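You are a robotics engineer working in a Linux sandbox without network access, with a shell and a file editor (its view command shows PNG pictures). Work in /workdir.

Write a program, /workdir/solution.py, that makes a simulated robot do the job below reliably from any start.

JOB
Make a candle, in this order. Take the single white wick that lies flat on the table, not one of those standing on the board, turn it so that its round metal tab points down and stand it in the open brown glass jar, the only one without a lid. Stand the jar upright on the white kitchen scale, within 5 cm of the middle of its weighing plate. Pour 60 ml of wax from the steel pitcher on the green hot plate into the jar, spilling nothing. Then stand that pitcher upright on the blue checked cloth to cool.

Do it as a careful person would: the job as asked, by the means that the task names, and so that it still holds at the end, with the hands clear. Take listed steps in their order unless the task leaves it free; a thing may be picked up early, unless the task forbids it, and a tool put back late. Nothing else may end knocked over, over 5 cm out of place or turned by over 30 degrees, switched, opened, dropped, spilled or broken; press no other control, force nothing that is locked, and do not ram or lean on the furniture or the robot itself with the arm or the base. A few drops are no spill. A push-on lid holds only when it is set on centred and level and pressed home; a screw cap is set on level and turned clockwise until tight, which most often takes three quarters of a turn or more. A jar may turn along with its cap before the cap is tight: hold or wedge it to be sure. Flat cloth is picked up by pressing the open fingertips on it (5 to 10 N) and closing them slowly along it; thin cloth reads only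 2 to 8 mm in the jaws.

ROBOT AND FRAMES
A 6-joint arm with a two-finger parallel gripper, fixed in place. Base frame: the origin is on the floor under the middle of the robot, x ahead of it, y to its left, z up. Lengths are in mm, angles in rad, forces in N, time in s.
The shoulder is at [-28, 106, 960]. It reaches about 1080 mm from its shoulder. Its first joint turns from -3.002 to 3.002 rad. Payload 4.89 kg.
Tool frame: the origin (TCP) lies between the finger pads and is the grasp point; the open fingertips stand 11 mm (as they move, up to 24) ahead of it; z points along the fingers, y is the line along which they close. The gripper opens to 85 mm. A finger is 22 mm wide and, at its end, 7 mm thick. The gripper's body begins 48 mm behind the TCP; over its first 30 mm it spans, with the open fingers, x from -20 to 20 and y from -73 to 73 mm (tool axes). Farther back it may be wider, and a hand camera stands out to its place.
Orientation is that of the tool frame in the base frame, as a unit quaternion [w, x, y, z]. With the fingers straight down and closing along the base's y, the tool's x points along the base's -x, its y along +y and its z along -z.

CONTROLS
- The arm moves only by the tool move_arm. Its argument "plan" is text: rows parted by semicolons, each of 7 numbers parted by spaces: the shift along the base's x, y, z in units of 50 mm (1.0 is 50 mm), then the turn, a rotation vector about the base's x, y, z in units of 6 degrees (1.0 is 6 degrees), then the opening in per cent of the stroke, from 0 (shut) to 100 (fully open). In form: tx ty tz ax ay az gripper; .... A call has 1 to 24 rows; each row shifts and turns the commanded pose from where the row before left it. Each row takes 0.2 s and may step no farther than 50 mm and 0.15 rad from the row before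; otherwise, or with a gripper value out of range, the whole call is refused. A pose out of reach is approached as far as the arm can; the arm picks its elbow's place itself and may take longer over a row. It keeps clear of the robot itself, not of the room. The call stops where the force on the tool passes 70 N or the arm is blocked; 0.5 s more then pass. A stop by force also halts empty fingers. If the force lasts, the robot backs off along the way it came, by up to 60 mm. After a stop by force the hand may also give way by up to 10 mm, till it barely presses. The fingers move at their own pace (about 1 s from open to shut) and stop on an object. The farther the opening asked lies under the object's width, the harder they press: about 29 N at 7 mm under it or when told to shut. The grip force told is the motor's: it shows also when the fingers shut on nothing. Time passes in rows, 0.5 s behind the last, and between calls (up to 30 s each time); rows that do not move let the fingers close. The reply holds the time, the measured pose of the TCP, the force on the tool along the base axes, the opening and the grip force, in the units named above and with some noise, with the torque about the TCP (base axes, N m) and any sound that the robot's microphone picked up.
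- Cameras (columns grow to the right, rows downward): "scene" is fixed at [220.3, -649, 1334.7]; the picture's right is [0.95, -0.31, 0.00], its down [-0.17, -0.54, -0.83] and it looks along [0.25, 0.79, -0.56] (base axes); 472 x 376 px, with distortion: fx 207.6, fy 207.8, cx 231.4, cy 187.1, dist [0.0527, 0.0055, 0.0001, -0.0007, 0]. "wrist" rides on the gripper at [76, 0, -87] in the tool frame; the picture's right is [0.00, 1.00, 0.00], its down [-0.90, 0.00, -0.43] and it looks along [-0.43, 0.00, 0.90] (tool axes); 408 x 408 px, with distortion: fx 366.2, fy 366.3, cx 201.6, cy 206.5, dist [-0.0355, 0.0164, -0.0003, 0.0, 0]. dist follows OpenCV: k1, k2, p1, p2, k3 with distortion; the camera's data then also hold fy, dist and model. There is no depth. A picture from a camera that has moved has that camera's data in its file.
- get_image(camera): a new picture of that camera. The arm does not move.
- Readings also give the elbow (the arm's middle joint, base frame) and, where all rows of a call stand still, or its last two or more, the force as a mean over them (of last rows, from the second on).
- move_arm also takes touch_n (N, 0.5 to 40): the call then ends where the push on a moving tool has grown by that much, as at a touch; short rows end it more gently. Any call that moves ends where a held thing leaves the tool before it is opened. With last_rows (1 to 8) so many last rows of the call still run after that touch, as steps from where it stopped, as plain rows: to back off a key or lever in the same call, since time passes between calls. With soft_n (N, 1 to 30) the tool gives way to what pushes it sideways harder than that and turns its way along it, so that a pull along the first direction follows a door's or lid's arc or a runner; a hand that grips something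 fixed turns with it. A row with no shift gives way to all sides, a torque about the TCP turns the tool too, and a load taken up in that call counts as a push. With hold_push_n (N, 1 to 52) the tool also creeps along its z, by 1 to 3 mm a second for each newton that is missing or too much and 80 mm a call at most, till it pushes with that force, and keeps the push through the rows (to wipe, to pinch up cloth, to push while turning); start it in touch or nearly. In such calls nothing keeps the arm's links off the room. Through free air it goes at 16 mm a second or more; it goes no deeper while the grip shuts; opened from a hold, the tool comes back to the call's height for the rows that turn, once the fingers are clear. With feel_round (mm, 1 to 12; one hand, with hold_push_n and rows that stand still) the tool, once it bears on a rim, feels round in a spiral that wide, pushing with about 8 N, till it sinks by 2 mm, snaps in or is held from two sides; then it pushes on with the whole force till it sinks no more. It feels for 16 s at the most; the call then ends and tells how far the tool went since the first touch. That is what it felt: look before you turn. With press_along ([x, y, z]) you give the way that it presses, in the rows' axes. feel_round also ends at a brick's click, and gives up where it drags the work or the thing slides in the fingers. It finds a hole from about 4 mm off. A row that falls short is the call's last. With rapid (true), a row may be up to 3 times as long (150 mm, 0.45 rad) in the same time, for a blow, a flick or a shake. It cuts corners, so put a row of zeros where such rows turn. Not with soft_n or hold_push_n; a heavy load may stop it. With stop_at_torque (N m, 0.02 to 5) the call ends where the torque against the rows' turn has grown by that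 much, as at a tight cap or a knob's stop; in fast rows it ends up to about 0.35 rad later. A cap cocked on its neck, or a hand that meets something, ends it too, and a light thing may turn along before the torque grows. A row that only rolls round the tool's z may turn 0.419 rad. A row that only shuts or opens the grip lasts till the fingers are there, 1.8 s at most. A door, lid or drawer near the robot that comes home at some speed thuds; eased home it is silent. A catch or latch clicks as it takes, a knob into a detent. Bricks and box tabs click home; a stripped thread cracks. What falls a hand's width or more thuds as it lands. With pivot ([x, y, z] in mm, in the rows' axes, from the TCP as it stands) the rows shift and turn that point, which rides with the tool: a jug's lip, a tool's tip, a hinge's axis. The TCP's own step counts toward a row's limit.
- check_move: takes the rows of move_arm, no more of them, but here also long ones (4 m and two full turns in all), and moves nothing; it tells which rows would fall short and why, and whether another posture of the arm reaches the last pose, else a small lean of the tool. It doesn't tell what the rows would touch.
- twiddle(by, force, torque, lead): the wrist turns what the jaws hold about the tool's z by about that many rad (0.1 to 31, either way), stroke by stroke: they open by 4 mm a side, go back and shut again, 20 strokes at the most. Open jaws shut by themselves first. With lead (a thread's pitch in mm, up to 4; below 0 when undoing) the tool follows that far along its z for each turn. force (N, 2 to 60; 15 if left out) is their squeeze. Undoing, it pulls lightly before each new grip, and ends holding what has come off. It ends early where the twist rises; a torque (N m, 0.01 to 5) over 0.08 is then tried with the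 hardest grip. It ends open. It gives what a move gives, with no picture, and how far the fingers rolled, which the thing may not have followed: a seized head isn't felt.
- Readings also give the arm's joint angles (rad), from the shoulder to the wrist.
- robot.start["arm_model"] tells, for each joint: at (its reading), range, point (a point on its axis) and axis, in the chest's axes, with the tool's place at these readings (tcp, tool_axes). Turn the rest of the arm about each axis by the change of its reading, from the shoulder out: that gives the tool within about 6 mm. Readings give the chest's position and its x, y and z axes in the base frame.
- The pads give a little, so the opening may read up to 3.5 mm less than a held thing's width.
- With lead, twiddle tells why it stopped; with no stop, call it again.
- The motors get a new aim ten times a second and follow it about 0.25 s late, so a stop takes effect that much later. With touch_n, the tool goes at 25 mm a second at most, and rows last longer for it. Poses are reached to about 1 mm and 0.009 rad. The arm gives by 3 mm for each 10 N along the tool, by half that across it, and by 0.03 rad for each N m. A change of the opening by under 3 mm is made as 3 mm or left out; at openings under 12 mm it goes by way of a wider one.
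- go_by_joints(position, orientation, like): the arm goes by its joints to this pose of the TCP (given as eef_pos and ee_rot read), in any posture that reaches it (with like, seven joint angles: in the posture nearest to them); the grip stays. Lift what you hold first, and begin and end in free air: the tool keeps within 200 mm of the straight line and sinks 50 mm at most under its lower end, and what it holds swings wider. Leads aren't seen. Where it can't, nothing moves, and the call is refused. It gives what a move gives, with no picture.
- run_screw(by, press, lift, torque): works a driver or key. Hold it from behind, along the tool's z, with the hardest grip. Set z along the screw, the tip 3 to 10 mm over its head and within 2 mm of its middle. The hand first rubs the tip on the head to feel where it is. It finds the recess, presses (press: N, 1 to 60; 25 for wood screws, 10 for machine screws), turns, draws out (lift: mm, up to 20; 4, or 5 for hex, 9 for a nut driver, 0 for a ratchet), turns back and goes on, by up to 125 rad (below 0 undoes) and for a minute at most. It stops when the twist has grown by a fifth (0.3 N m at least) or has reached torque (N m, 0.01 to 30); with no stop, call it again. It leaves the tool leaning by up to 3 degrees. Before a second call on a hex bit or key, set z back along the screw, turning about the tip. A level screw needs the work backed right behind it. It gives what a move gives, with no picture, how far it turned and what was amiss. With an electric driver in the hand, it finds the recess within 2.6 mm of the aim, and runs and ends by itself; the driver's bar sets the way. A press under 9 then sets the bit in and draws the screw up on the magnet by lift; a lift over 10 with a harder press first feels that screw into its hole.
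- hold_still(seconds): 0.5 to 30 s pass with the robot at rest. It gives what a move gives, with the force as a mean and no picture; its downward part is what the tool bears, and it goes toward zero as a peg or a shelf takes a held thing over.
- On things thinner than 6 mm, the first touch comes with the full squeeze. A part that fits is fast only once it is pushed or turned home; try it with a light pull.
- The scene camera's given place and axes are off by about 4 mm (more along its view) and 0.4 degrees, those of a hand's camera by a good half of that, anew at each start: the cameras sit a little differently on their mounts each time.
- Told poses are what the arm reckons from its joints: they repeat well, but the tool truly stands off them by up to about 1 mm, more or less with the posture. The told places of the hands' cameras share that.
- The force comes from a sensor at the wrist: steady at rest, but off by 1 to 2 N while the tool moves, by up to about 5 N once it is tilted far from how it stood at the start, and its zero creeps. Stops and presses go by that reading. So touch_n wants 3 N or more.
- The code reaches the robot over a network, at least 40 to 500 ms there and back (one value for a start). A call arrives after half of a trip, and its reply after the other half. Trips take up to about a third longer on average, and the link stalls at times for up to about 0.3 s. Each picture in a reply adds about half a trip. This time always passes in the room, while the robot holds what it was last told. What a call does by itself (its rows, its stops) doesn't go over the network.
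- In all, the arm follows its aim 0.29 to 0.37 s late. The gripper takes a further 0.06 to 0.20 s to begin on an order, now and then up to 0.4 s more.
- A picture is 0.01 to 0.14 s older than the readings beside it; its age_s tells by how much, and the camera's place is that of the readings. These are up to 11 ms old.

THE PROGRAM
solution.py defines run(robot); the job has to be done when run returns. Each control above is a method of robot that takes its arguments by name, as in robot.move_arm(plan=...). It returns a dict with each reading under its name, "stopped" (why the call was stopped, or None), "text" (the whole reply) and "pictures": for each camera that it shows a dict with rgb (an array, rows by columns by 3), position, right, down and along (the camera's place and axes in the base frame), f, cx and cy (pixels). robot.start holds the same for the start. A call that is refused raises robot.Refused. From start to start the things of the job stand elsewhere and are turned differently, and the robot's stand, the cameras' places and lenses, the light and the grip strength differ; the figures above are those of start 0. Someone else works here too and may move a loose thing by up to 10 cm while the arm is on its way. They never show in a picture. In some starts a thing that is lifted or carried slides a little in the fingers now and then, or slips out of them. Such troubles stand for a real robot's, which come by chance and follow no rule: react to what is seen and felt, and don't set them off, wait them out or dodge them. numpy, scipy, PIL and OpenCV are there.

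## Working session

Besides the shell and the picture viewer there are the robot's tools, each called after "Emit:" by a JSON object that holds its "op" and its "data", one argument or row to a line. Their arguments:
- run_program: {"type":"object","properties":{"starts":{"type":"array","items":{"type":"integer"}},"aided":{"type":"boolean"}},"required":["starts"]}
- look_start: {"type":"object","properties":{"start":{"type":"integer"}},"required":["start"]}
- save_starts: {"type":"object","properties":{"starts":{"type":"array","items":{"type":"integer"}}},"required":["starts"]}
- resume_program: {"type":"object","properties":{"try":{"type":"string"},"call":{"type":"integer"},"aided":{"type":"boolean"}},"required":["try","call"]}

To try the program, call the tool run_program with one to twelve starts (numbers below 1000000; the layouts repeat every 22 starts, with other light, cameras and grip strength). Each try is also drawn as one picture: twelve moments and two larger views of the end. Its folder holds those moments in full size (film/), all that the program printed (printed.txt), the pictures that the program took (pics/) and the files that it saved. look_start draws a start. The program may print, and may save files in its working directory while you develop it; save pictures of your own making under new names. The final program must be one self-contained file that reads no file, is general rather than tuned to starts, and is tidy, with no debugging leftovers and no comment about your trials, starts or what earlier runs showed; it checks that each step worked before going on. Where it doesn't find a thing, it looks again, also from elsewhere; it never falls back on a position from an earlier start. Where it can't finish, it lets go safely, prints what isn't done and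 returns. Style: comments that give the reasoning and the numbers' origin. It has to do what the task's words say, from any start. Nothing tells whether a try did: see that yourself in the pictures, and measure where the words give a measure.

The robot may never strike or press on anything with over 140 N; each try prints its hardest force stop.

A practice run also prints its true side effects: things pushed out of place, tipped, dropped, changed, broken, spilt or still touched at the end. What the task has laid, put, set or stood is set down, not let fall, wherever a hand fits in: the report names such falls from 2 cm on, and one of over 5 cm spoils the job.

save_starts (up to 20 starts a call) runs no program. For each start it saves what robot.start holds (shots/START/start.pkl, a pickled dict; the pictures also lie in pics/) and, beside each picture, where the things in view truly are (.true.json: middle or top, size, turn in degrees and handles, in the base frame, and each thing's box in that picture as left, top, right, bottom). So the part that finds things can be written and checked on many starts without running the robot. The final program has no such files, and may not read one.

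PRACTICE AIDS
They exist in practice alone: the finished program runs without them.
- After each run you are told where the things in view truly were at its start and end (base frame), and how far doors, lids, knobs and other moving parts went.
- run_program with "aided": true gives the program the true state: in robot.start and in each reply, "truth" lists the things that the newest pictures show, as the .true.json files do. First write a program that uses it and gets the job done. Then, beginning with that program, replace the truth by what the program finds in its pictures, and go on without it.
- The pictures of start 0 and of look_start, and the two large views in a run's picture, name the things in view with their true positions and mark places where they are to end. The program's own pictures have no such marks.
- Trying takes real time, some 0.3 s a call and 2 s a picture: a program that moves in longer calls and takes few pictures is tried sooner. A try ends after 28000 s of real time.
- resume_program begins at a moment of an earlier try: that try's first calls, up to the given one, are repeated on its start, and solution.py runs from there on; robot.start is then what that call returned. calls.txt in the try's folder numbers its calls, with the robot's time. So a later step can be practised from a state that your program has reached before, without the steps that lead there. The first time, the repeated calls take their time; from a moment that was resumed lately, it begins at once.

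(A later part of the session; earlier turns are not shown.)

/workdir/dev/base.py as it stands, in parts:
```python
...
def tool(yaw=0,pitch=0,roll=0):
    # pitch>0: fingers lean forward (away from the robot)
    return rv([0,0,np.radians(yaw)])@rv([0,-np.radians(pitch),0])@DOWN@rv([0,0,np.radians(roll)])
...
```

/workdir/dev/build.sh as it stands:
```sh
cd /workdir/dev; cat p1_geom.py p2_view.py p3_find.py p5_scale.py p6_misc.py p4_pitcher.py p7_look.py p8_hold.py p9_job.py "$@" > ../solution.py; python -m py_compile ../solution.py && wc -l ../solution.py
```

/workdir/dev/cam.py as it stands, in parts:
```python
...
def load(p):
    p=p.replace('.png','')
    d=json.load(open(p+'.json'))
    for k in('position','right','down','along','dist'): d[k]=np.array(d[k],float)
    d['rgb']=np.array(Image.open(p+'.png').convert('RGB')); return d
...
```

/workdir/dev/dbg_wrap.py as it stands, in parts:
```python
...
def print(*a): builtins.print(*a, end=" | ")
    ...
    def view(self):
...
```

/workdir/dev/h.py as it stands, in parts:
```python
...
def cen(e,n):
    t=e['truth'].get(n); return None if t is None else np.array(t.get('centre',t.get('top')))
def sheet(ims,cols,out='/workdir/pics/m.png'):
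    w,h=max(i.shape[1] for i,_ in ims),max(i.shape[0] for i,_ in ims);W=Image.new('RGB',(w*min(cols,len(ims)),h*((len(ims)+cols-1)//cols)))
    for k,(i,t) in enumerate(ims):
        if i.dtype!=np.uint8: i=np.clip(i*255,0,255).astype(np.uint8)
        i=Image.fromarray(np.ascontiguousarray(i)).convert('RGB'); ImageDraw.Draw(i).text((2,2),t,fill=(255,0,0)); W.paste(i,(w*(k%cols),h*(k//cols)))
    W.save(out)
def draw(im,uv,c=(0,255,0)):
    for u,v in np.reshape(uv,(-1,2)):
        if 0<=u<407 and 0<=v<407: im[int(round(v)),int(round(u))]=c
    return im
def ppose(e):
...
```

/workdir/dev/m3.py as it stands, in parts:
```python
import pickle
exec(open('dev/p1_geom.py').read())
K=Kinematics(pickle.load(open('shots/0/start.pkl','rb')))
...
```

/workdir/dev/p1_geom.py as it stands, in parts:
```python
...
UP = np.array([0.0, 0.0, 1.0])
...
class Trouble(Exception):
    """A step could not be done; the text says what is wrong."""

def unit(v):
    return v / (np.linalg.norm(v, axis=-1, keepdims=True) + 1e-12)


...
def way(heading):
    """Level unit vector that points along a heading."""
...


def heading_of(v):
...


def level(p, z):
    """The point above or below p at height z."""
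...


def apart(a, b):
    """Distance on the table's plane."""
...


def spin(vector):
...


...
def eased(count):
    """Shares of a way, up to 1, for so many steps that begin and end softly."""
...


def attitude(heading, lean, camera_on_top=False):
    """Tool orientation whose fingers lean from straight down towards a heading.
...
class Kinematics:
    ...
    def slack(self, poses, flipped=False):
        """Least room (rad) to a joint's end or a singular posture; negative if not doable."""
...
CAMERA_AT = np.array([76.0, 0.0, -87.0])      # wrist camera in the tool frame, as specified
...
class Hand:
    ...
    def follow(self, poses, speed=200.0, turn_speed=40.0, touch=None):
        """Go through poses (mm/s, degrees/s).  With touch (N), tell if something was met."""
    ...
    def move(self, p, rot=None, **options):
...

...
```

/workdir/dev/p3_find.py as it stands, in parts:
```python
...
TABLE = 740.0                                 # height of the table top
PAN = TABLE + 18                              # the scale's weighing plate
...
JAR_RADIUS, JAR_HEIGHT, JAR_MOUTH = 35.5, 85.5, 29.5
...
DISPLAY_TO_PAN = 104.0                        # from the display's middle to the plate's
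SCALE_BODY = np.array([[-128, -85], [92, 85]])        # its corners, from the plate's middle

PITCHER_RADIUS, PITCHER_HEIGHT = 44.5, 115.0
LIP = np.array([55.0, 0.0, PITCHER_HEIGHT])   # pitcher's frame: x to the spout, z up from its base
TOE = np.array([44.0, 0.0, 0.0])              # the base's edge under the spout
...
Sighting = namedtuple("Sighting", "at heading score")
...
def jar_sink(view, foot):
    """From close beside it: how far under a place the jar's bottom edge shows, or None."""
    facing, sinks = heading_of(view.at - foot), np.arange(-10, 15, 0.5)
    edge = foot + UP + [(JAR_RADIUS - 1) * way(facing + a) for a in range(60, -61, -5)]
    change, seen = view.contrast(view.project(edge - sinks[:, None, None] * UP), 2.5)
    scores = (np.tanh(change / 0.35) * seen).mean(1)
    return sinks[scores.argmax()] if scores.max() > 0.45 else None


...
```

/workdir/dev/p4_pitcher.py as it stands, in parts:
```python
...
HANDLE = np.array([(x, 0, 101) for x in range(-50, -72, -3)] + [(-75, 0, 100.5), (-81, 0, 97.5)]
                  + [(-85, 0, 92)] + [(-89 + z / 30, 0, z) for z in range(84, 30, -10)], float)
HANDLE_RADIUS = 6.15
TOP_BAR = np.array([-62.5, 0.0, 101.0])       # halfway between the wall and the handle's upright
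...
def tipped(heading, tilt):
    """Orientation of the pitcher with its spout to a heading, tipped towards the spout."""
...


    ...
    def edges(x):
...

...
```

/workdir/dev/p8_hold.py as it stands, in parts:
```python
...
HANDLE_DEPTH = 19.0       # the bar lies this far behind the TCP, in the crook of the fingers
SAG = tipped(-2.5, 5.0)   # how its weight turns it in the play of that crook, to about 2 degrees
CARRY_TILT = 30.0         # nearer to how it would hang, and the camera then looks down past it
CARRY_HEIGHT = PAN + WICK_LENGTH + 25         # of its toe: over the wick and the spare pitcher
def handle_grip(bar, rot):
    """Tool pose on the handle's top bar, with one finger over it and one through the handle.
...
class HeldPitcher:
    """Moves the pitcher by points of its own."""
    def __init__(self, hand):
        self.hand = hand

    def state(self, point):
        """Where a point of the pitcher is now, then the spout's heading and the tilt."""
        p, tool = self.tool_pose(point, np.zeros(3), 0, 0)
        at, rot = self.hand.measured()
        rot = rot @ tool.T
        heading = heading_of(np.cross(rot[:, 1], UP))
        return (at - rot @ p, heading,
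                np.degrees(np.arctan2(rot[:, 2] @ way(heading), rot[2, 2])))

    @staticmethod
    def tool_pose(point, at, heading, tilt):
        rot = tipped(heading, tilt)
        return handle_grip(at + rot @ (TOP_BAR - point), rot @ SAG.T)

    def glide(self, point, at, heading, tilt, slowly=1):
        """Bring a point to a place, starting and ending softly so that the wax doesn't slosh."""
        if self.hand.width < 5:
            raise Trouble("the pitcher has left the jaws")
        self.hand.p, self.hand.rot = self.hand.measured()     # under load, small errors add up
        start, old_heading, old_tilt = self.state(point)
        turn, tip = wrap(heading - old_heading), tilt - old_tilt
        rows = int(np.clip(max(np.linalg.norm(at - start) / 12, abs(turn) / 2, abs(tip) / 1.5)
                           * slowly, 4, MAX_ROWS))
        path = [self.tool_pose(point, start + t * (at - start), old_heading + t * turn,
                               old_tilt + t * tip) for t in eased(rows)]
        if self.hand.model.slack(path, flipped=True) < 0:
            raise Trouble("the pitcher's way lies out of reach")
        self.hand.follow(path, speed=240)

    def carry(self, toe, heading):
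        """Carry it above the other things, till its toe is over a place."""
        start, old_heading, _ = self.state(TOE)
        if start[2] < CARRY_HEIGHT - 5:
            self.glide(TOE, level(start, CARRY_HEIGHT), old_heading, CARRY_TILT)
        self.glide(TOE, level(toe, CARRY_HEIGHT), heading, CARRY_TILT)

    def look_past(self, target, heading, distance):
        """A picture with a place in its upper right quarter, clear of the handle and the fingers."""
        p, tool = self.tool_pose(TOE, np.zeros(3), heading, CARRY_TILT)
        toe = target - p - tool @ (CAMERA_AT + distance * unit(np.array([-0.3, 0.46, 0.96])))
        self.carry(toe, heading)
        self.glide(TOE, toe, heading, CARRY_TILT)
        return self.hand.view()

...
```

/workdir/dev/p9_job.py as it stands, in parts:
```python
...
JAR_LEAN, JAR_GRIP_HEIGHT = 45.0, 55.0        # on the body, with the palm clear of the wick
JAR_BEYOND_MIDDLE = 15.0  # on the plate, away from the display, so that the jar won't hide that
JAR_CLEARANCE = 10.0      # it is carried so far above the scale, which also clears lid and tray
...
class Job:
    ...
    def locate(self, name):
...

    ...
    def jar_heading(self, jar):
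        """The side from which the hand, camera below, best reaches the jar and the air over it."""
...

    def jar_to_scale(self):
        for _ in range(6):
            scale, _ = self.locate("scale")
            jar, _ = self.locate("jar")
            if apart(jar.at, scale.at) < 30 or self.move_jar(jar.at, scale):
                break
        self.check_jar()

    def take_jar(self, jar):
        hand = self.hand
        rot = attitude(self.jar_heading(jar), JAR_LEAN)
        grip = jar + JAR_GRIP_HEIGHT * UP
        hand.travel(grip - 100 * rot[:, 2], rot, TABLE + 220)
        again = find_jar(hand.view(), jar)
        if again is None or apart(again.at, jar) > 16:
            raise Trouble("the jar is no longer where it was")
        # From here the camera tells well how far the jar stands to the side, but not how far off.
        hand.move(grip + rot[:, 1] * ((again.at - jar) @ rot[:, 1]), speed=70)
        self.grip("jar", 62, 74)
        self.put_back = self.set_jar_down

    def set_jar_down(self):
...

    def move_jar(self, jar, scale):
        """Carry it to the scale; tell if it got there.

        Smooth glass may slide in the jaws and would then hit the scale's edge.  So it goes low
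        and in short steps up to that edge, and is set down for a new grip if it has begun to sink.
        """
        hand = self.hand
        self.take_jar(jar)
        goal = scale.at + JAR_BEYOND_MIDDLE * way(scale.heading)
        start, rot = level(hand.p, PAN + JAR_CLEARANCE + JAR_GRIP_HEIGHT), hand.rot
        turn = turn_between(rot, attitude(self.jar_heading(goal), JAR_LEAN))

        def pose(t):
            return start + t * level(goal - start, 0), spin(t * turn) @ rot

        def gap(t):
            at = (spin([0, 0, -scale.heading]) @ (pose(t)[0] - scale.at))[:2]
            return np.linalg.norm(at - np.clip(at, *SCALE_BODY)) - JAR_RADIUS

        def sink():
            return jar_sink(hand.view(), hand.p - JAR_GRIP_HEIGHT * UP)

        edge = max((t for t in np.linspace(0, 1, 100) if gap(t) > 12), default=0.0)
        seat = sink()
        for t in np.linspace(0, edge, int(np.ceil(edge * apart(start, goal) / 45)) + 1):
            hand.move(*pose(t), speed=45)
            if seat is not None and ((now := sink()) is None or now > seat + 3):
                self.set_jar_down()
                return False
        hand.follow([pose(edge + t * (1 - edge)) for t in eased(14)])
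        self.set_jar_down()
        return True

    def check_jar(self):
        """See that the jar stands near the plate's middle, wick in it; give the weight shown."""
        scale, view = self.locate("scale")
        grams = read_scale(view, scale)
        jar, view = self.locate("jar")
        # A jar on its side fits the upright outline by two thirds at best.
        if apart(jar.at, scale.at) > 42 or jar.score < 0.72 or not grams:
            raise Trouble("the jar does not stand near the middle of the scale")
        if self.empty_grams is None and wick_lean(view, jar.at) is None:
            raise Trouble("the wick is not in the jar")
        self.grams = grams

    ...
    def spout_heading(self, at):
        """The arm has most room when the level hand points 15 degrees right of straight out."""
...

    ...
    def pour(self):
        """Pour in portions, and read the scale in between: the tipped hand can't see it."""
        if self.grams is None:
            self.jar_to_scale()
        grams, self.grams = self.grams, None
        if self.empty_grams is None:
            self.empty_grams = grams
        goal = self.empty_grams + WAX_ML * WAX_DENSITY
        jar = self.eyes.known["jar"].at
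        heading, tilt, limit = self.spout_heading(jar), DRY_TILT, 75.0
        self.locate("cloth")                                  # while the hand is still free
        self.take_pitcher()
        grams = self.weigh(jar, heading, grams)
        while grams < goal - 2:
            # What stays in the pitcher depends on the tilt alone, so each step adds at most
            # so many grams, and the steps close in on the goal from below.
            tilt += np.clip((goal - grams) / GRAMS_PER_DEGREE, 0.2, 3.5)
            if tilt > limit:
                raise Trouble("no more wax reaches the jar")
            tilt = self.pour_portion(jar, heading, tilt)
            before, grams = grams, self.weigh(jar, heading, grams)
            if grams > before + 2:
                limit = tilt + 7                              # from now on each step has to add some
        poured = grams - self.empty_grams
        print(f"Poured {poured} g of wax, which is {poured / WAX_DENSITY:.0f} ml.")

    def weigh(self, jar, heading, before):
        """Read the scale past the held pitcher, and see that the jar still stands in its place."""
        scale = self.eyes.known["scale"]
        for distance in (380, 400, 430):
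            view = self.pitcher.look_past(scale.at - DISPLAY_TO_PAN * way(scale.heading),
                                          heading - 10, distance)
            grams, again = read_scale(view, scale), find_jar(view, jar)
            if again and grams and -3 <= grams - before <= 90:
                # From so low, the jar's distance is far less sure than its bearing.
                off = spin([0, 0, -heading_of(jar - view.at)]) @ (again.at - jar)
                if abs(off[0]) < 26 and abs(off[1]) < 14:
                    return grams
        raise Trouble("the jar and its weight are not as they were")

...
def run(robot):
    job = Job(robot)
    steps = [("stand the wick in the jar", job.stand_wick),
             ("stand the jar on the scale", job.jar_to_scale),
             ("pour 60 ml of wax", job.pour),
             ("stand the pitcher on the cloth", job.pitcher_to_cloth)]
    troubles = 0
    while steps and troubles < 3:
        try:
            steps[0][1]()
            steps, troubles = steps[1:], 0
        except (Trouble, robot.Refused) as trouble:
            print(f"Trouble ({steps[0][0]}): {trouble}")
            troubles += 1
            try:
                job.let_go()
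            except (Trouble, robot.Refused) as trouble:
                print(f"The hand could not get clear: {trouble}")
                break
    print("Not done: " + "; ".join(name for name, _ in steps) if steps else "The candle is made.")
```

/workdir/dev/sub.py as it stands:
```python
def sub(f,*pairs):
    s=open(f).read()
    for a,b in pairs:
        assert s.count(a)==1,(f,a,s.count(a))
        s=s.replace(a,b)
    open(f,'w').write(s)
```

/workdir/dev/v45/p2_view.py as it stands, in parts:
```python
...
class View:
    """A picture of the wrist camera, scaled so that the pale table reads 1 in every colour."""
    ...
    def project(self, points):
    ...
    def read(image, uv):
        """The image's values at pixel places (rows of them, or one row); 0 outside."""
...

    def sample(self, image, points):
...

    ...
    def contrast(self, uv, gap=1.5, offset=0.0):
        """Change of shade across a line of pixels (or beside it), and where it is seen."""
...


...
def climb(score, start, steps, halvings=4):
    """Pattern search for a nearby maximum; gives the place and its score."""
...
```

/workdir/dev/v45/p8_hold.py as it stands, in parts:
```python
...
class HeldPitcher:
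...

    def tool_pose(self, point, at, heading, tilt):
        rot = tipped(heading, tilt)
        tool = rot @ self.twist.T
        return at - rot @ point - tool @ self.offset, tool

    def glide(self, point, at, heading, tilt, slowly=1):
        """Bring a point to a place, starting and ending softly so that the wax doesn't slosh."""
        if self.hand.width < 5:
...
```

View /workdir/pics/m.png

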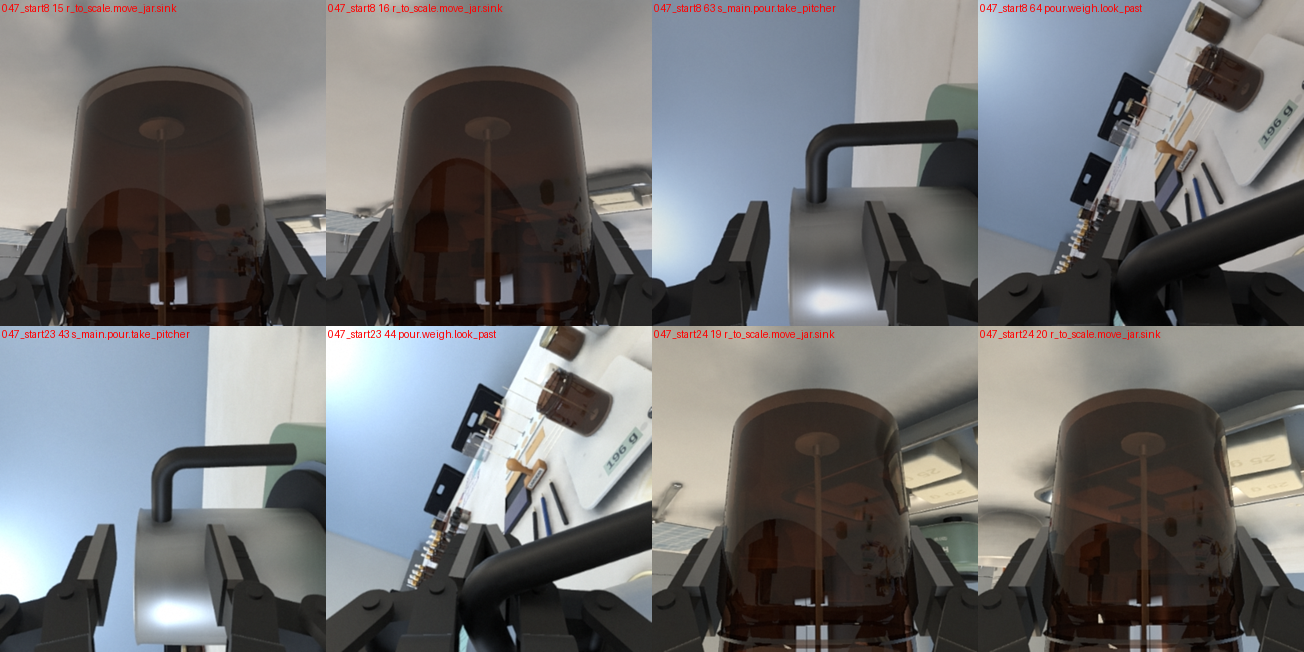

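```bash
cd /workdir; python - <<'E'
exec(open('dev/sub.py').read())
sub('dev/p3_find.py',
('''    facing, sinks = heading_of(view.at - foot), np.arange(-10, 15, 0.5)
''','''    facing, sinks = heading_of(view.at - foot), np.arange(-14, 16, 0.5)
'''),
('''    scores = (np.tanh(change / 0.35) * seen).mean(1)
    return sinks[scores.argmax()] if scores.max() > 0.45 else None
''','''    edges = (np.tanh(change / 0.35) * seen).mean(1)
    scores = (edges[12:] + edges[:-12]) / 2               # the glass floor's top shows 6 mm higher
    return sinks[12 + scores.argmax()] if scores.max() > 0.35 else None
'''))
open('dev/p4_pitcher.py','a').write('''

def fit_sag(view, bar, rot):
    """How far the held pitcher has tipped from a pose and slid along its top bar, or None.

    The handle's upright runs across the picture as a black band; its upper edge tells both.
    """
    upright = np.linspace(HANDLE[-6], HANDLE[-2], 24) - TOP_BAR

    def score(x):
        line = bar + (upright + [x[1], 0, 0]) @ (rot @ tipped(0, x[0])).T
        aside = HANDLE_RADIUS * unit(np.cross(line[-1] - line[0], line - view.at))
        change, seen = view.contrast(view.project(line - aside)[::-1], 2.5)
        black = view.sample(view.grey, line[::-1]) < 0.4
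        return (np.tanh(change / 0.8) * black)[seen].sum() / max(seen.sum(), 10)

    x, value = climb(score, max(product(range(-6, 36), np.arange(-8, 16, 0.7)), key=score), [0.5, 0.3], 3)
    return x if value > 0.55 else None
''')
E
cat > dev/t30.py <<'E'
exec(open('/workdir/dev/h.py').read())
T0=tipped(0,-90)@attitude(-90,90,True)
for d in sys.argv[2:]:
  L=pickle.load(open('/workdir/runs/'+d+'/data.pkl','rb')); out=[]; n=0
  for k,e in enumerate(L):
    v=None
    if sys.argv[1]=='j' and 'sink' in e['tag']:
        v=View(e['pic'],e['pose'],e['width'],e['zoom']); s=jar_sink(v,e['pose'][0]-55*UP)
        out.append('%s/%.0f'%(s,e['pose'][0][2]-55-(cen(e,'candle jar')[2]-43)))
    if sys.argv[1]=='p' and 7<e['width']<20 and (k%3==0 or n==0) and n<7:
        n+=1
        v=View(e['pic'],e['pose'],e['width'],e['zoom']); p,tool=e['pose']; bar=p-19*tool[:,2]; rot=tool@T0.T; t0=time.time()
        x=fit_sag(v,bar,rot); tb,tr=ppose(e)
        if x is None: print(d,k,None); continue
        r=rot@tipped(0,x[0]); lip=bar+r@(LIP-TOP_BAR+[x[1],0,0])
        print(d,k,e['tag'][-5:],'w%.1f'%e['width'],x.round(1),'tilt err %.1f'%(np.degrees(np.arccos(r[2,2]))-e['truth']['pouring pitcher']['tilt']),'true-est lip',(spin([0,0,-heading_of(r[:,0])])@(tb+tr@LIP-lip)).round(),'%.2fs'%(time.time()-t0))
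  if out: print(d,*out)
E
python dev/t30.py j 046_start4 046_start22 047_start8 047_start23 047_start24 047_start25; python dev/t30.py p 045_start21 046_start4 046_start22 047_start8 047_start23 047_start25
```

```text
046_start4 2.5/0 None/25 2.5/0 2.5/-0 2.5/1 3.0/1
046_start22 -0.5/0 -1.0/-0 -1.0/0
047_start8 0.5/1 0.0/1 -1.0/0 -1.5/0 0.0/1 -0.5/1 -1.0/0 -1.5/0 -1.0/0 -2.0/1 -1.0/0 -1.5/0 0.0/1 None/29 -1.0/0 -1.0/0 -1.0/0 0.5/2 0.5/2
047_start23 -1.5/0 -2.0/0 0.0/0 0.0/1 -1.0/1 -1.0/2 -0.5/2 -1.0/1 -0.5/2 -0.5/1 -0.5/2
047_start24 1.5/1 1.0/1 3.0/3 3.0/3 2.5/2 None/3
047_start25 -0.5/-0 -0.5/0 1.0/1 1.0/1 1.0/1 0.5/1 1.0/1
045_start21 11 _past w10.8 [9.2 8.4] tilt err 3.3 true-est lip [-2. -6. 11.] 0.23s
045_start21 12 _slip w10.8 [8.8 8.2] tilt err 2.8 true-est lip [-2. -7. 10.] 0.23s
045_start21 15 _past w10.3 [8.  7.9] tilt err 2.0 true-est lip [-3. -6.  9.] 0.23s
045_start21 18 _slip w10.3 [8.1 8.3] tilt err 2.6 true-est lip [-2. -5.  9.] 0.23s
045_start21 21 _slip w10.3 [8.5 6.8] tilt err 2.9 true-est lip [-5. -4.  9.] 0.23s
046_start4 29 _past w9.6 [ 4.2 -0.4] tilt err 0.9 true-est lip [2. 1. 4.] 0.23s
046_start4 30 dwell w9.6 [4.  0.2] tilt err 1.6 true-est lip [ 4. -1.  3.] 0.23s
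046_start4 33 dwell w9.6 [ 2.1 -0.4] tilt err -1.3 true-est lip [ 0.  0. -1.] 0.23s
046_start4 36 _past w9.6 [ 2.5 -0.4] tilt err -0.3 true-est lip [1. 1. 0.] 0.23s
046_start22 24 _past w10.5 [4.6 7. ] tilt err -1.6 true-est lip [-5. -7.  1.] 0.23s
046_start22 27 dwell w10.5 [3.1 6.4] tilt err -2.3 true-est lip [ -7. -10.   2.] 0.23s
047_start8 64 _past w16.0 [25. 15.] tilt err 3.9 true-est lip [ 3. -5. 13.] 0.23s
047_start8 66 _past w16.0 [24.  14.4] tilt err 2.6 true-est lip [ 2. -3. 11.] 0.23s
047_start8 69 dwell w15.7 [24.5 14.4] tilt err 4.2 true-est lip [ 9. -3. 10.] 0.23s
047_start8 72 _past w15.7 [24.1 13.9] tilt err 4.2 true-est lip [ 3. -3. 13.] 0.24s
047_start8 75 dwell w15.4 [23.6 13.5] tilt err 4.2 true-est lip [12. -6.  7.] 0.24s
047_start8 78 _past w15.4 [23.6 14. ] tilt err 4.9 true-est lip [ 4. -5. 15.] 0.24s
047_start8 87 dwell w10.2 [3.6 2. ] tilt err 0.4 true-est lip [-1.  1.  5.] 0.23s
047_start23 44 _past w15.2 [22.  11.1] tilt err 4.2 true-est lip [ 4. -1. 11.] 0.23s
047_start23 45 dwell w14.9 [21.5 11.4] tilt err 4.0 true-est lip [8. 0. 9.] 0.23s
047_start23 48 _past w14.9 [21.1 10.8] tilt err 3.9 true-est lip [ 4. -0. 11.] 0.24s
047_start23 57 _past w10.6 [ 2.8 -0.2] tilt err 0.7 true-est lip [-1. -4.  5.] 0.23s
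047_start23 66 _past w10.6 [3.  1.3] tilt err -0.2 true-est lip [-2. -0.  3.] 0.23s
047_start25 30 _past w10.5 [3.6 1.8] tilt err 0.6 true-est lip [-1. -0.  4.] 0.23s
047_start25 33 dwell w10.5 [2.9 2.3] tilt err -0.3 true-est lip [-1.  1.  4.] 0.23s
047_start25 36 _past w10.5 [3.2 2. ] tilt err 0.2 true-est lip [-2.  0.  4.] 0.23s
047_start25 39 dwell w10.1 [2.8 3. ] tilt err -0.5 true-est lip [-1.  4.  4.] 0.23s
047_start25 42 _past w10.1 [2.5 2.8] tilt err -0.6 true-est lip [-3.  1.  2.] 0.23s
```

```bash
cd /workdir; python - <<'E'
exec(open('dev/sub.py').read())
s=open('dev/p4_pitcher.py').read(); open('dev/p4_pitcher.py','w').write(s[:s.index('\n\ndef fit_sag')])
sub('dev/p3_find.py',("SCALE_BODY = np.array([[-128, -85], [92, 85]])        # its corners, from the plate's middle\n","EDGE_TO_PAN = 128.0                           # from the scale's front edge to the plate's middle\n"))
sub('dev/p1_geom.py',('''def unit(v):''','''class Hopeless(Trouble):
    """Trouble that another attempt would only make worse."""


def unit(v):'''))
sub('dev/p8_hold.py',
('''SAG = tipped(-2.5, 5.0)   # how its weight turns it in the play of that crook, to about 2 degrees
CARRY_TILT = 30.0 ''','''SNUG_WIDTH = 10.3         # what the jaws read with the bar lying square in that crook
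CARRY_TILT = 28.0 '''),
('''        self.hand = hand

''','''        self.hand = hand
        self.pried = 0.0                  # by how much the bar has forced the jaws apart

    def feel_seat(self):
        """The opening tells if it has slipped; steps of the reading itself are passed over."""
        if self.hand.width < 5:
            raise Trouble("the pitcher has left the jaws")
        if abs(self.hand.width - SNUG_WIDTH - self.pried) > 1.3:
            self.pried = self.hand.width - SNUG_WIDTH

'''),
('''    @staticmethod
    def tool_pose(point, at, heading, tilt):
        rot = tipped(heading, tilt)
        return handle_grip(at + rot @ (TOP_BAR - point), rot @ SAG.T)
''','''    def tool_pose(self, point, at, heading, tilt):
        # Its weight tips it by 4 degrees in the crook's play.  If it slips, it tips on and slides
        # forward, and the bar pries the 22 mm wide fingers apart by 1 mm for about 3 degrees.
        # The figure errs upwards, so that the next portion comes out too small, not too large.
        rot, sag = tipped(heading, tilt), tipped(-1.0, 4.0 + 3.3 * self.pried)
        return handle_grip(at + rot @ (TOP_BAR - [1.5 * self.pried, 0, 0] - point), rot @ sag.T)
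'''),
('''        if self.hand.width < 5:
            raise Trouble("the pitcher has left the jaws")
        self.hand.p, self''','''        self.feel_seat()
        self.hand.p, self'''),
('''        start, old_heading, _ = self.state(TOE)
        if start''','''        self.feel_seat()
        start, old_heading, _ = self.state(TOE)
        if start'''),
('''        p, tool = self.tool_pose(TOE, np.zeros(3), heading, CARRY_TILT)
        toe = target - p - tool @ (CAMERA_AT + distance * unit(np.array([-0.3, 0.46, 0.96])))
        self.carry(toe, heading)
        self.glide(TOE, toe, heading, CARRY_TILT)
''','''        def toe():
            self.feel_seat()
            p, tool = self.tool_pose(TOE, np.zeros(3), heading, CARRY_TILT)
            at = target - p - tool @ (CAMERA_AT + distance * unit(np.array([-0.3, 0.46, 0.96])))
            return level(at, max(at[2], TABLE + 40))          # over the lid, should it slip

        self.carry(toe(), heading)
        self.glide(TOE, toe(), heading, CARRY_TILT)
'''))
s=open('dev/p9_job.py').read()
a=s.index("    def jar_to_scale(self):"); b=s.index("    def take_jar(self")
s=s[:a]+'''    def jar_to_scale(self):
        scale, _ = self.locate("scale")
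        for _ in range(5):
            jar, _ = self.locate("jar")
            if apart(jar.at, scale.at) < 30 or self.move_jar(jar.at, scale):
                break
        self.check_jar()

'''+s[b:]
a=s.index("    def move_jar(self"); b=s.index("    def check_jar(self")
s=s[:a]+'''    def move_jar(self, jar, scale):
        """Carry it to the scale by the scale's free front; tell if it got there.

        Smooth glass may slide in the jaws and would then hit the scale's edge.  So it goes low
        and in short steps up to that edge, and is set down for a new grip if it has begun to sink.
        """
        hand = self.hand
        goal, front = (level(scale.at + ahead * way(scale.heading), PAN + JAR_CLEARANCE)
                       for ahead in (JAR_BEYOND_MIDDLE, -EDGE_TO_PAN - JAR_RADIUS - 12))
        start = level(jar, goal[2])
        if jar[2] == PAN:
            front = start
        lengths = np.cumsum([0, apart(start, front), apart(front, goal)])
        headings = self.jar_heading(jar), self.jar_heading(goal)

        def pose(length):
            foot = np.array([np.interp(length, lengths, c) for c in zip(start, front, goal)])
            heading = np.interp(length, lengths[::2], headings)
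            return foot + JAR_GRIP_HEIGHT * UP, attitude(heading, JAR_LEAN)

        def sink():
            return jar_sink(hand.view(), hand.p - JAR_GRIP_HEIGHT * UP)

        self.take_jar(jar)
        start, seat = level(hand.p, start[2]), sink()
        for length in np.linspace(0, lengths[1], int(np.ceil(lengths[1] / 55)) + 1):
            hand.move(*pose(length), speed=55)
            if seat is not None and ((now := sink()) is None or now > seat + 4):
                self.set_jar_down()
                return False
        hand.follow([pose(lengths[1] + t * (lengths[2] - lengths[1])) for t in eased(14)])
        self.set_jar_down()
        return True

'''+s[b:]
open('dev/p9_job.py','w').write(s)
sub('dev/p9_job.py',
("0.2, 3.5)","0.2, 4.0)"),
("DRY_TILT, 75.0","DRY_TILT, 72.0"),
('raise Trouble("no more wax reaches the jar")','raise Hopeless("no more wax reaches the jar")'),
("limit = tilt + 7  ","limit = tilt + 8  "),
("            troubles += 1\n","            troubles += 3 if isinstance(trouble, Hopeless) else 1\n"))
E
sh dev/build.sh dbg_wrap.py
cat > dev/t31.py <<'E'
import pickle,glob,json,types,numpy as np
exec(open('/workdir/solution.py').read())
for n in range(22):
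    st=pickle.load(open('/workdir/shots/%d/start.pkl'%n,'rb'))
    T={}
    for f in glob.glob('/workdir/shots/%d/**/*.true.json'%n,recursive=True):
        d=json.load(open(f))
        for t in (d if isinstance(d,list) else d['things']): T.setdefault(t['name'],t)
    if 'candle jar' not in T or 'kitchen scale pan' not in T: print(n,'missing'); continue
    job=Job(types.SimpleNamespace(start=st)); h=job.hand
    jar=level(T['candle jar']['centre'],TABLE); sc=Sighting(np.array(T['kitchen scale pan']['top']),0.,1)
    P=[]
    def take(j): h.p=j+55*UP
    job.take_jar=take; job.set_jar_down=lambda:None; h.view=lambda:None
    jar_sink=lambda *a:0
    h.follow=lambda poses,**k:P.extend(poses)
    job.move_jar(jar,sc)
    W=sc.at-[283,384,0]; lid=W+[5,444,0]
    pts=np.concatenate([np.linspace(a[0],b[0],10) for a,b in zip(P,P[1:])])
    tray=min(np.linalg.norm((p-W)[:2]-np.clip((p-W)[:2],[191,17],[319,230])) for p in pts)
    hp=HeldPitcher(h); out=[]
    for pr in (0,5.7):
        hp.pried=pr; hd=job.spout_heading(sc.at+[15,0,0])-10
        p,tool=hp.tool_pose(TOE,np.zeros(3),hd,CARRY_TILT)
        out.append((sc.at-[104,0,0]-p-tool@(CAMERA_AT+380*unit(np.array([-0.3,0.46,0.96])))-W*[1,1,0]).round())
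    print(n,'slack %.2f'%job.model.slack(P),'lid %.0f tray %.0f'%(min(apart(p,lid) for p in pts)-73,tray-36),len(P)-14,*out)
E
python dev/t31.py
```

```text
1506 ../solution.py
0 slack 0.75 lid 46 tray 91 3 [-84. 459. 776.] [-83. 414. 775.] | 1 slack 0.54 lid 7 tray 118 5 [-91. 430. 776.] [-85. 385. 775.] | 2 slack 0.65 lid 46 tray 34 7 [-86. 452. 776.] [-84. 407. 775.] | 3 slack 0.66 lid 46 tray 40 7 [-89. 438. 776.] [-85. 394. 775.] | 4 slack 0.79 lid 44 tray 118 3 [-90. 433. 776.] [-85. 389. 775.] | 5 slack 0.53 lid 30 tray 118 5 [-88. 444. 776.] [-84. 399. 775.] | 6 slack 0.54 lid 37 tray 118 6 [-84. 459. 776.] [-83. 414. 775.] | 7 slack 0.54 lid 13 tray 118 6 [-89. 438. 776.] [-85. 394. 775.] | 8 slack 0.65 lid 46 tray 110 6 [-88. 446. 776.] [-84. 401. 775.] | 9 slack 0.65 lid 13 tray 118 4 [-86. 452. 776.] [-84. 407. 775.] | 10 slack 0.80 lid 43 tray 118 3 [-88. 446. 776.] [-84. 401. 775.] | 11 slack 0.54 lid 46 tray 118 7 [-92. 425. 776.] [-85. 381. 775.] | 12 slack 0.54 lid 46 tray 87 7 [-89. 438. 776.] [-85. 394. 775.] | 13 slack 0.65 lid 46 tray 111 4 [-86. 452. 776.] [-84. 407. 775.] | 14 slack 0.54 lid 44 tray 118 5 [-93. 416. 776.] [-85. 372. 775.] | 15 slack 0.54 lid 42 tray 118 6 [-92. 425. 776.] [-85. 381. 775.] | 16 slack 0.71 lid 46 tray 56 6 [-92. 425. 776.] [-85. 381. 775.] | 17 slack 0.61 lid 46 tray 85 6 [-92. 425. 776.] [-85. 381. 775.] | 18 slack 0.80 lid 46 tray 108 2 [-89. 438. 776.] [-85. 394. 775.] | 19 slack 0.71 lid 46 tray 62 5 [-89. 438. 776.] [-85. 394. 775.] | 20 slack 0.67 lid 46 tray 73 6 [-92. 425. 776.] [-85. 381. 775.] | 21 slack 0.54 lid 44 tray 118 5 [-91. 430. 776.] [-85. 385. 775.] | 
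```

```bash
cd /workdir; sed -i 's/for distance in (380, 400, 430):/for distance in (395, 375, 425):/' dev/p9_job.py; sh dev/build.sh dbg_wrap.py
```

```text
1506 ../solution.py
```

Emit:
{"op": "run_program", "data": {
  "starts": [1013,1014,1020]
}}

```text
start 1013: the program ran to its end; ended at 442 s after 184 calls; force stops 0; side effects: none; picture: runs/048_start1013/film.png
truly, at the start (base frame, mm): waxed wick middle [445.0, 56.0, 745.0], turned -90.0 degrees; candle jar middle [344.0, 396.0, 783.0], turned -168.0 degrees; kitchen scale pan top [728.0, 440.0, 758.0], turned -90.0 degrees; pouring pitcher middle [984.0, 16.0, 871.0], turned -179.0 degrees; cleaning cloth middle [650.0, -287.0, 741.0], its own corners [[515.0, -165.0, 741.0], [529.0, -421.0, 741.0], [784.0, -410.0, 741.0], [773.0, -151.0, 742.0]], 100% lying open; jar lid middle [450.0, 500.0, 747.0], turned -90.0 degrees; kitchen scale tare button middle [624.0, 385.0, 759.0], slid to -0.0 (shut 0.0, open 2.0)
truly, at the end (base frame, mm): candle jar middle [741.0, 442.0, 801.0], turned 102.0 degrees; kitchen scale pan top [728.0, 440.0, 758.0], turned -90.0 degrees; pouring pitcher middle [638.0, -300.0, 798.0], turned 49.0 degrees; cleaning cloth middle [650.0, -287.0, 741.0], its own corners [[515.0, -165.0, 741.0], [529.0, -421.0, 741.0], [784.0, -410.0, 741.0], [773.0, -151.0, 742.0]], 100% lying open; teaspoon middle [610.0, -70.0, 747.0], turned -80.0 degrees; petal bowl middle [720.0, -60.0, 768.0], turned -90.0 degrees; spray bottle trigger middle [942.0, -405.0, 965.0], turned to -0.0 degrees (shut 0.0, open 20.0)
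truly, parts that move: kitchen scale tare button slides from 0 (shut) to 2 (open) mm: -0 at the start, -0 to -0 on the way, -0 at the end; heat dial turns from 0 (shut) to 150 (open) degrees: 0 at the start, 0 to 0 on the way, 0 at the end; spray bottle trigger turns from 0 (shut) to 20 (open) degrees: -0 at the start, -0 to -0 on the way, -0 at the end
196>53.0/52.8 w10.5 | 196>56.8/57.0 w10.0 | 196>61.0/61.0 w10.0 | 228>62.7/62.9 w10.0 | Poured 54 g of wax, which is 61 ml. | The candle is made. | pics 34 zoom 1.012 sink [None] lean [3, 0] |

start 1014: the program ran to its end; ended at 516 s after 208 calls; force stops 0; side effects: none; picture: runs/048_start1014/film.png
truly, at the start (base frame, mm): candle jar middle [616.0, 84.0, 783.0], turned -176.0 degrees; kitchen scale pan top [778.0, 390.0, 758.0], turned -90.0 degrees; pouring pitcher middle [1021.0, -15.0, 871.0], turned -135.0 degrees; cleaning cloth middle [700.0, -337.0, 741.0], its own corners [[565.0, -215.0, 741.0], [579.0, -471.0, 741.0], [834.0, -460.0, 741.0], [823.0, -201.0, 742.0]], 100% lying open; jar lid middle [500.0, 450.0, 747.0], turned -90.0 degrees; kitchen scale tare button middle [674.0, 335.0, 759.0], slid to -0.0 (shut 0.0, open 2.0)
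truly, at the end (base frame, mm): pouring pitcher middle [683.0, -357.0, 798.0], turned 48.0 degrees; cleaning cloth middle [700.0, -337.0, 741.0], its own corners [[565.0, -215.0, 741.0], [579.0, -471.0, 741.0], [834.0, -460.0, 741.0], [823.0, -201.0, 742.0]], 100% lying open; teaspoon middle [660.0, -120.0, 747.0], turned -80.0 degrees; petal bowl middle [770.0, -110.0, 768.0], turned -90.0 degrees; spray bottle trigger middle [992.0, -455.0, 965.0], turned to -0.0 degrees (shut 0.0, open 20.0)
truly, parts that move: kitchen scale tare button slides from 0 (shut) to 2 (open) mm: -0 at the start, -0 to -0 on the way, -0 at the end; heat dial turns from 0 (shut) to 150 (open) degrees: 0 at the start, 0 to 0 on the way, 0 at the end; spray bottle trigger turns from 0 (shut) to 20 (open) degrees: -0 at the start, -0 to -0 on the way, -0 at the end
196>53.0/53.1 w9.9 | 196>57.1/56.8 w9.9 | 196>60.8/60.6 w9.9 | 210>63.8/63.9 w9.9 | 242>64.4/64.4 w9.9 | Poured 52 g of wax, which is 59 ml. | The candle is made. | pics 39 zoom 1.005 sink [-0.5, -1.0, -0.5, -1.0, 0.0, -0.5, 0.0, 0.0] lean [2, 0] |

start 1020: the program ran to its end; ended at 469 s after 192 calls; force stops 0; side effects: none; picture: runs/048_start1020/film.png
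truly, at the start (base frame, mm): waxed wick middle [545.0, 56.0, 745.0], turned -90.0 degrees; candle jar middle [544.0, 235.0, 783.0], turned 34.0 degrees; kitchen scale pan top [828.0, 440.0, 758.0], turned -90.0 degrees; pouring pitcher middle [1048.0, 58.0, 871.0], turned -122.0 degrees; cleaning cloth middle [750.0, -287.0, 741.0], its own corners [[615.0, -165.0, 741.0], [629.0, -421.0, 741.0], [884.0, -410.0, 741.0], [873.0, -151.0, 742.0]], 100% lying open
truly, at the end (base frame, mm): candle jar middle [845.0, 444.0, 801.0], turned 97.0 degrees; kitchen scale pan top [828.0, 440.0, 758.0], turned -90.0 degrees; pouring pitcher middle [739.0, -303.0, 798.0], turned 53.0 degrees; cleaning cloth middle [750.0, -287.0, 741.0], its own corners [[615.0, -165.0, 741.0], [629.0, -421.0, 741.0], [884.0, -410.0, 741.0], [873.0, -151.0, 742.0]], 100% lying open; teaspoon middle [710.0, -70.0, 747.0], turned -80.0 degrees; petal bowl middle [820.0, -60.0, 768.0], turned -90.0 degrees; spray bottle trigger middle [1043.0, -404.0, 965.0], turned to -0.0 degrees (shut 0.0, open 20.0)
truly, parts that move: kitchen scale tare button slides from 0 (shut) to 2 (open) mm: -0 at the start, -0 to -0 on the way, -0 at the end; spray bottle trigger turns from 0 (shut) to 20 (open) degrees: -0 at the start, -0 to -0 on the way, -0 at the end; heat dial turns from 0 (shut) to 150 (open) degrees: 0 at the start, 0 to 0 on the way, 0 at the end
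196>53.0/52.8 w10.0 | 196>56.8/57.1 w10.0 | 198>61.1/60.9 w10.0 | 234>62.2/61.8 w10.0 | 245>62.1/62.5 w10.0 | Poured 57 g of wax, which is 65 ml. | The candle is made. | pics 36 zoom 1.018 sink [0.5, 0.5, 1.0, 1.0, 0.5, 0.5, 0.5] lean [3, 0] |
```

```bash
cd /workdir; cat > dev/t32.py <<'E'
exec(open('/workdir/dev/h.py').read())
ims=[]
for d,ks in (('048_start1013',1),('047_start24',6),('046_start4',2),('047_start8',2),('048_start1014',1),('048_start1020',1)):
  L=pickle.load(open('/workdir/runs/'+d+'/data.pkl','rb')); E=[e for e in L if 'sink' in e['tag']]
  e=E[ks-1]; view=View(e['pic'],e['pose'],e['width'],e['zoom']); foot=e['pose'][0]-55*UP
  facing, sinks = heading_of(view.at - foot), np.arange(-14, 16, 0.5)
  edge = foot + UP + [(JAR_RADIUS - 1) * way(facing + a) for a in range(60, -61, -5)]
  change, seen = view.contrast(view.project(edge - sinks[:, None, None] * UP), 2.5)
  print(d,(100*(np.tanh(change / 0.35) * seen).mean(1))[6:46:2].round().astype(int).tolist())
  ims.append((draw(e['pic']['rgb'].copy(),view.project(edge))[:250],d))
sheet(ims,3)
E
python dev/t32.py
```

```text
048_start1013 [6, 8, 9, 11, 11, 12, 18, 25, 46, 43, 28, 21, 19, 19, 24, 23, 20, 17, 11, 6]
047_start24 [10, 10, 12, 12, 14, 14, 18, 20, 24, 20, 13, 23, 38, 47, 28, 26, 18, 12, 7, 6]
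046_start4 [12, 12, 12, 11, 15, 21, 19, 16, 15, 24, 29, 19, 16, 14, 9, 7, 12, 15, 13, 13]
047_start8 [12, 14, 15, 19, 25, 37, 40, 26, 24, 34, 47, 48, 34, 22, 14, 9, 4, 1, 1, 1]
048_start1014 [15, 15, 20, 28, 60, 51, 11, 8, 9, 48, 85, 49, 18, 9, 4, 2, 2, 2, 3, 2]
048_start1020 [13, 13, 14, 16, 23, 54, 64, 27, 4, 6, 13, 68, 70, 33, 18, 10, 4, 2, 1, 1]
```

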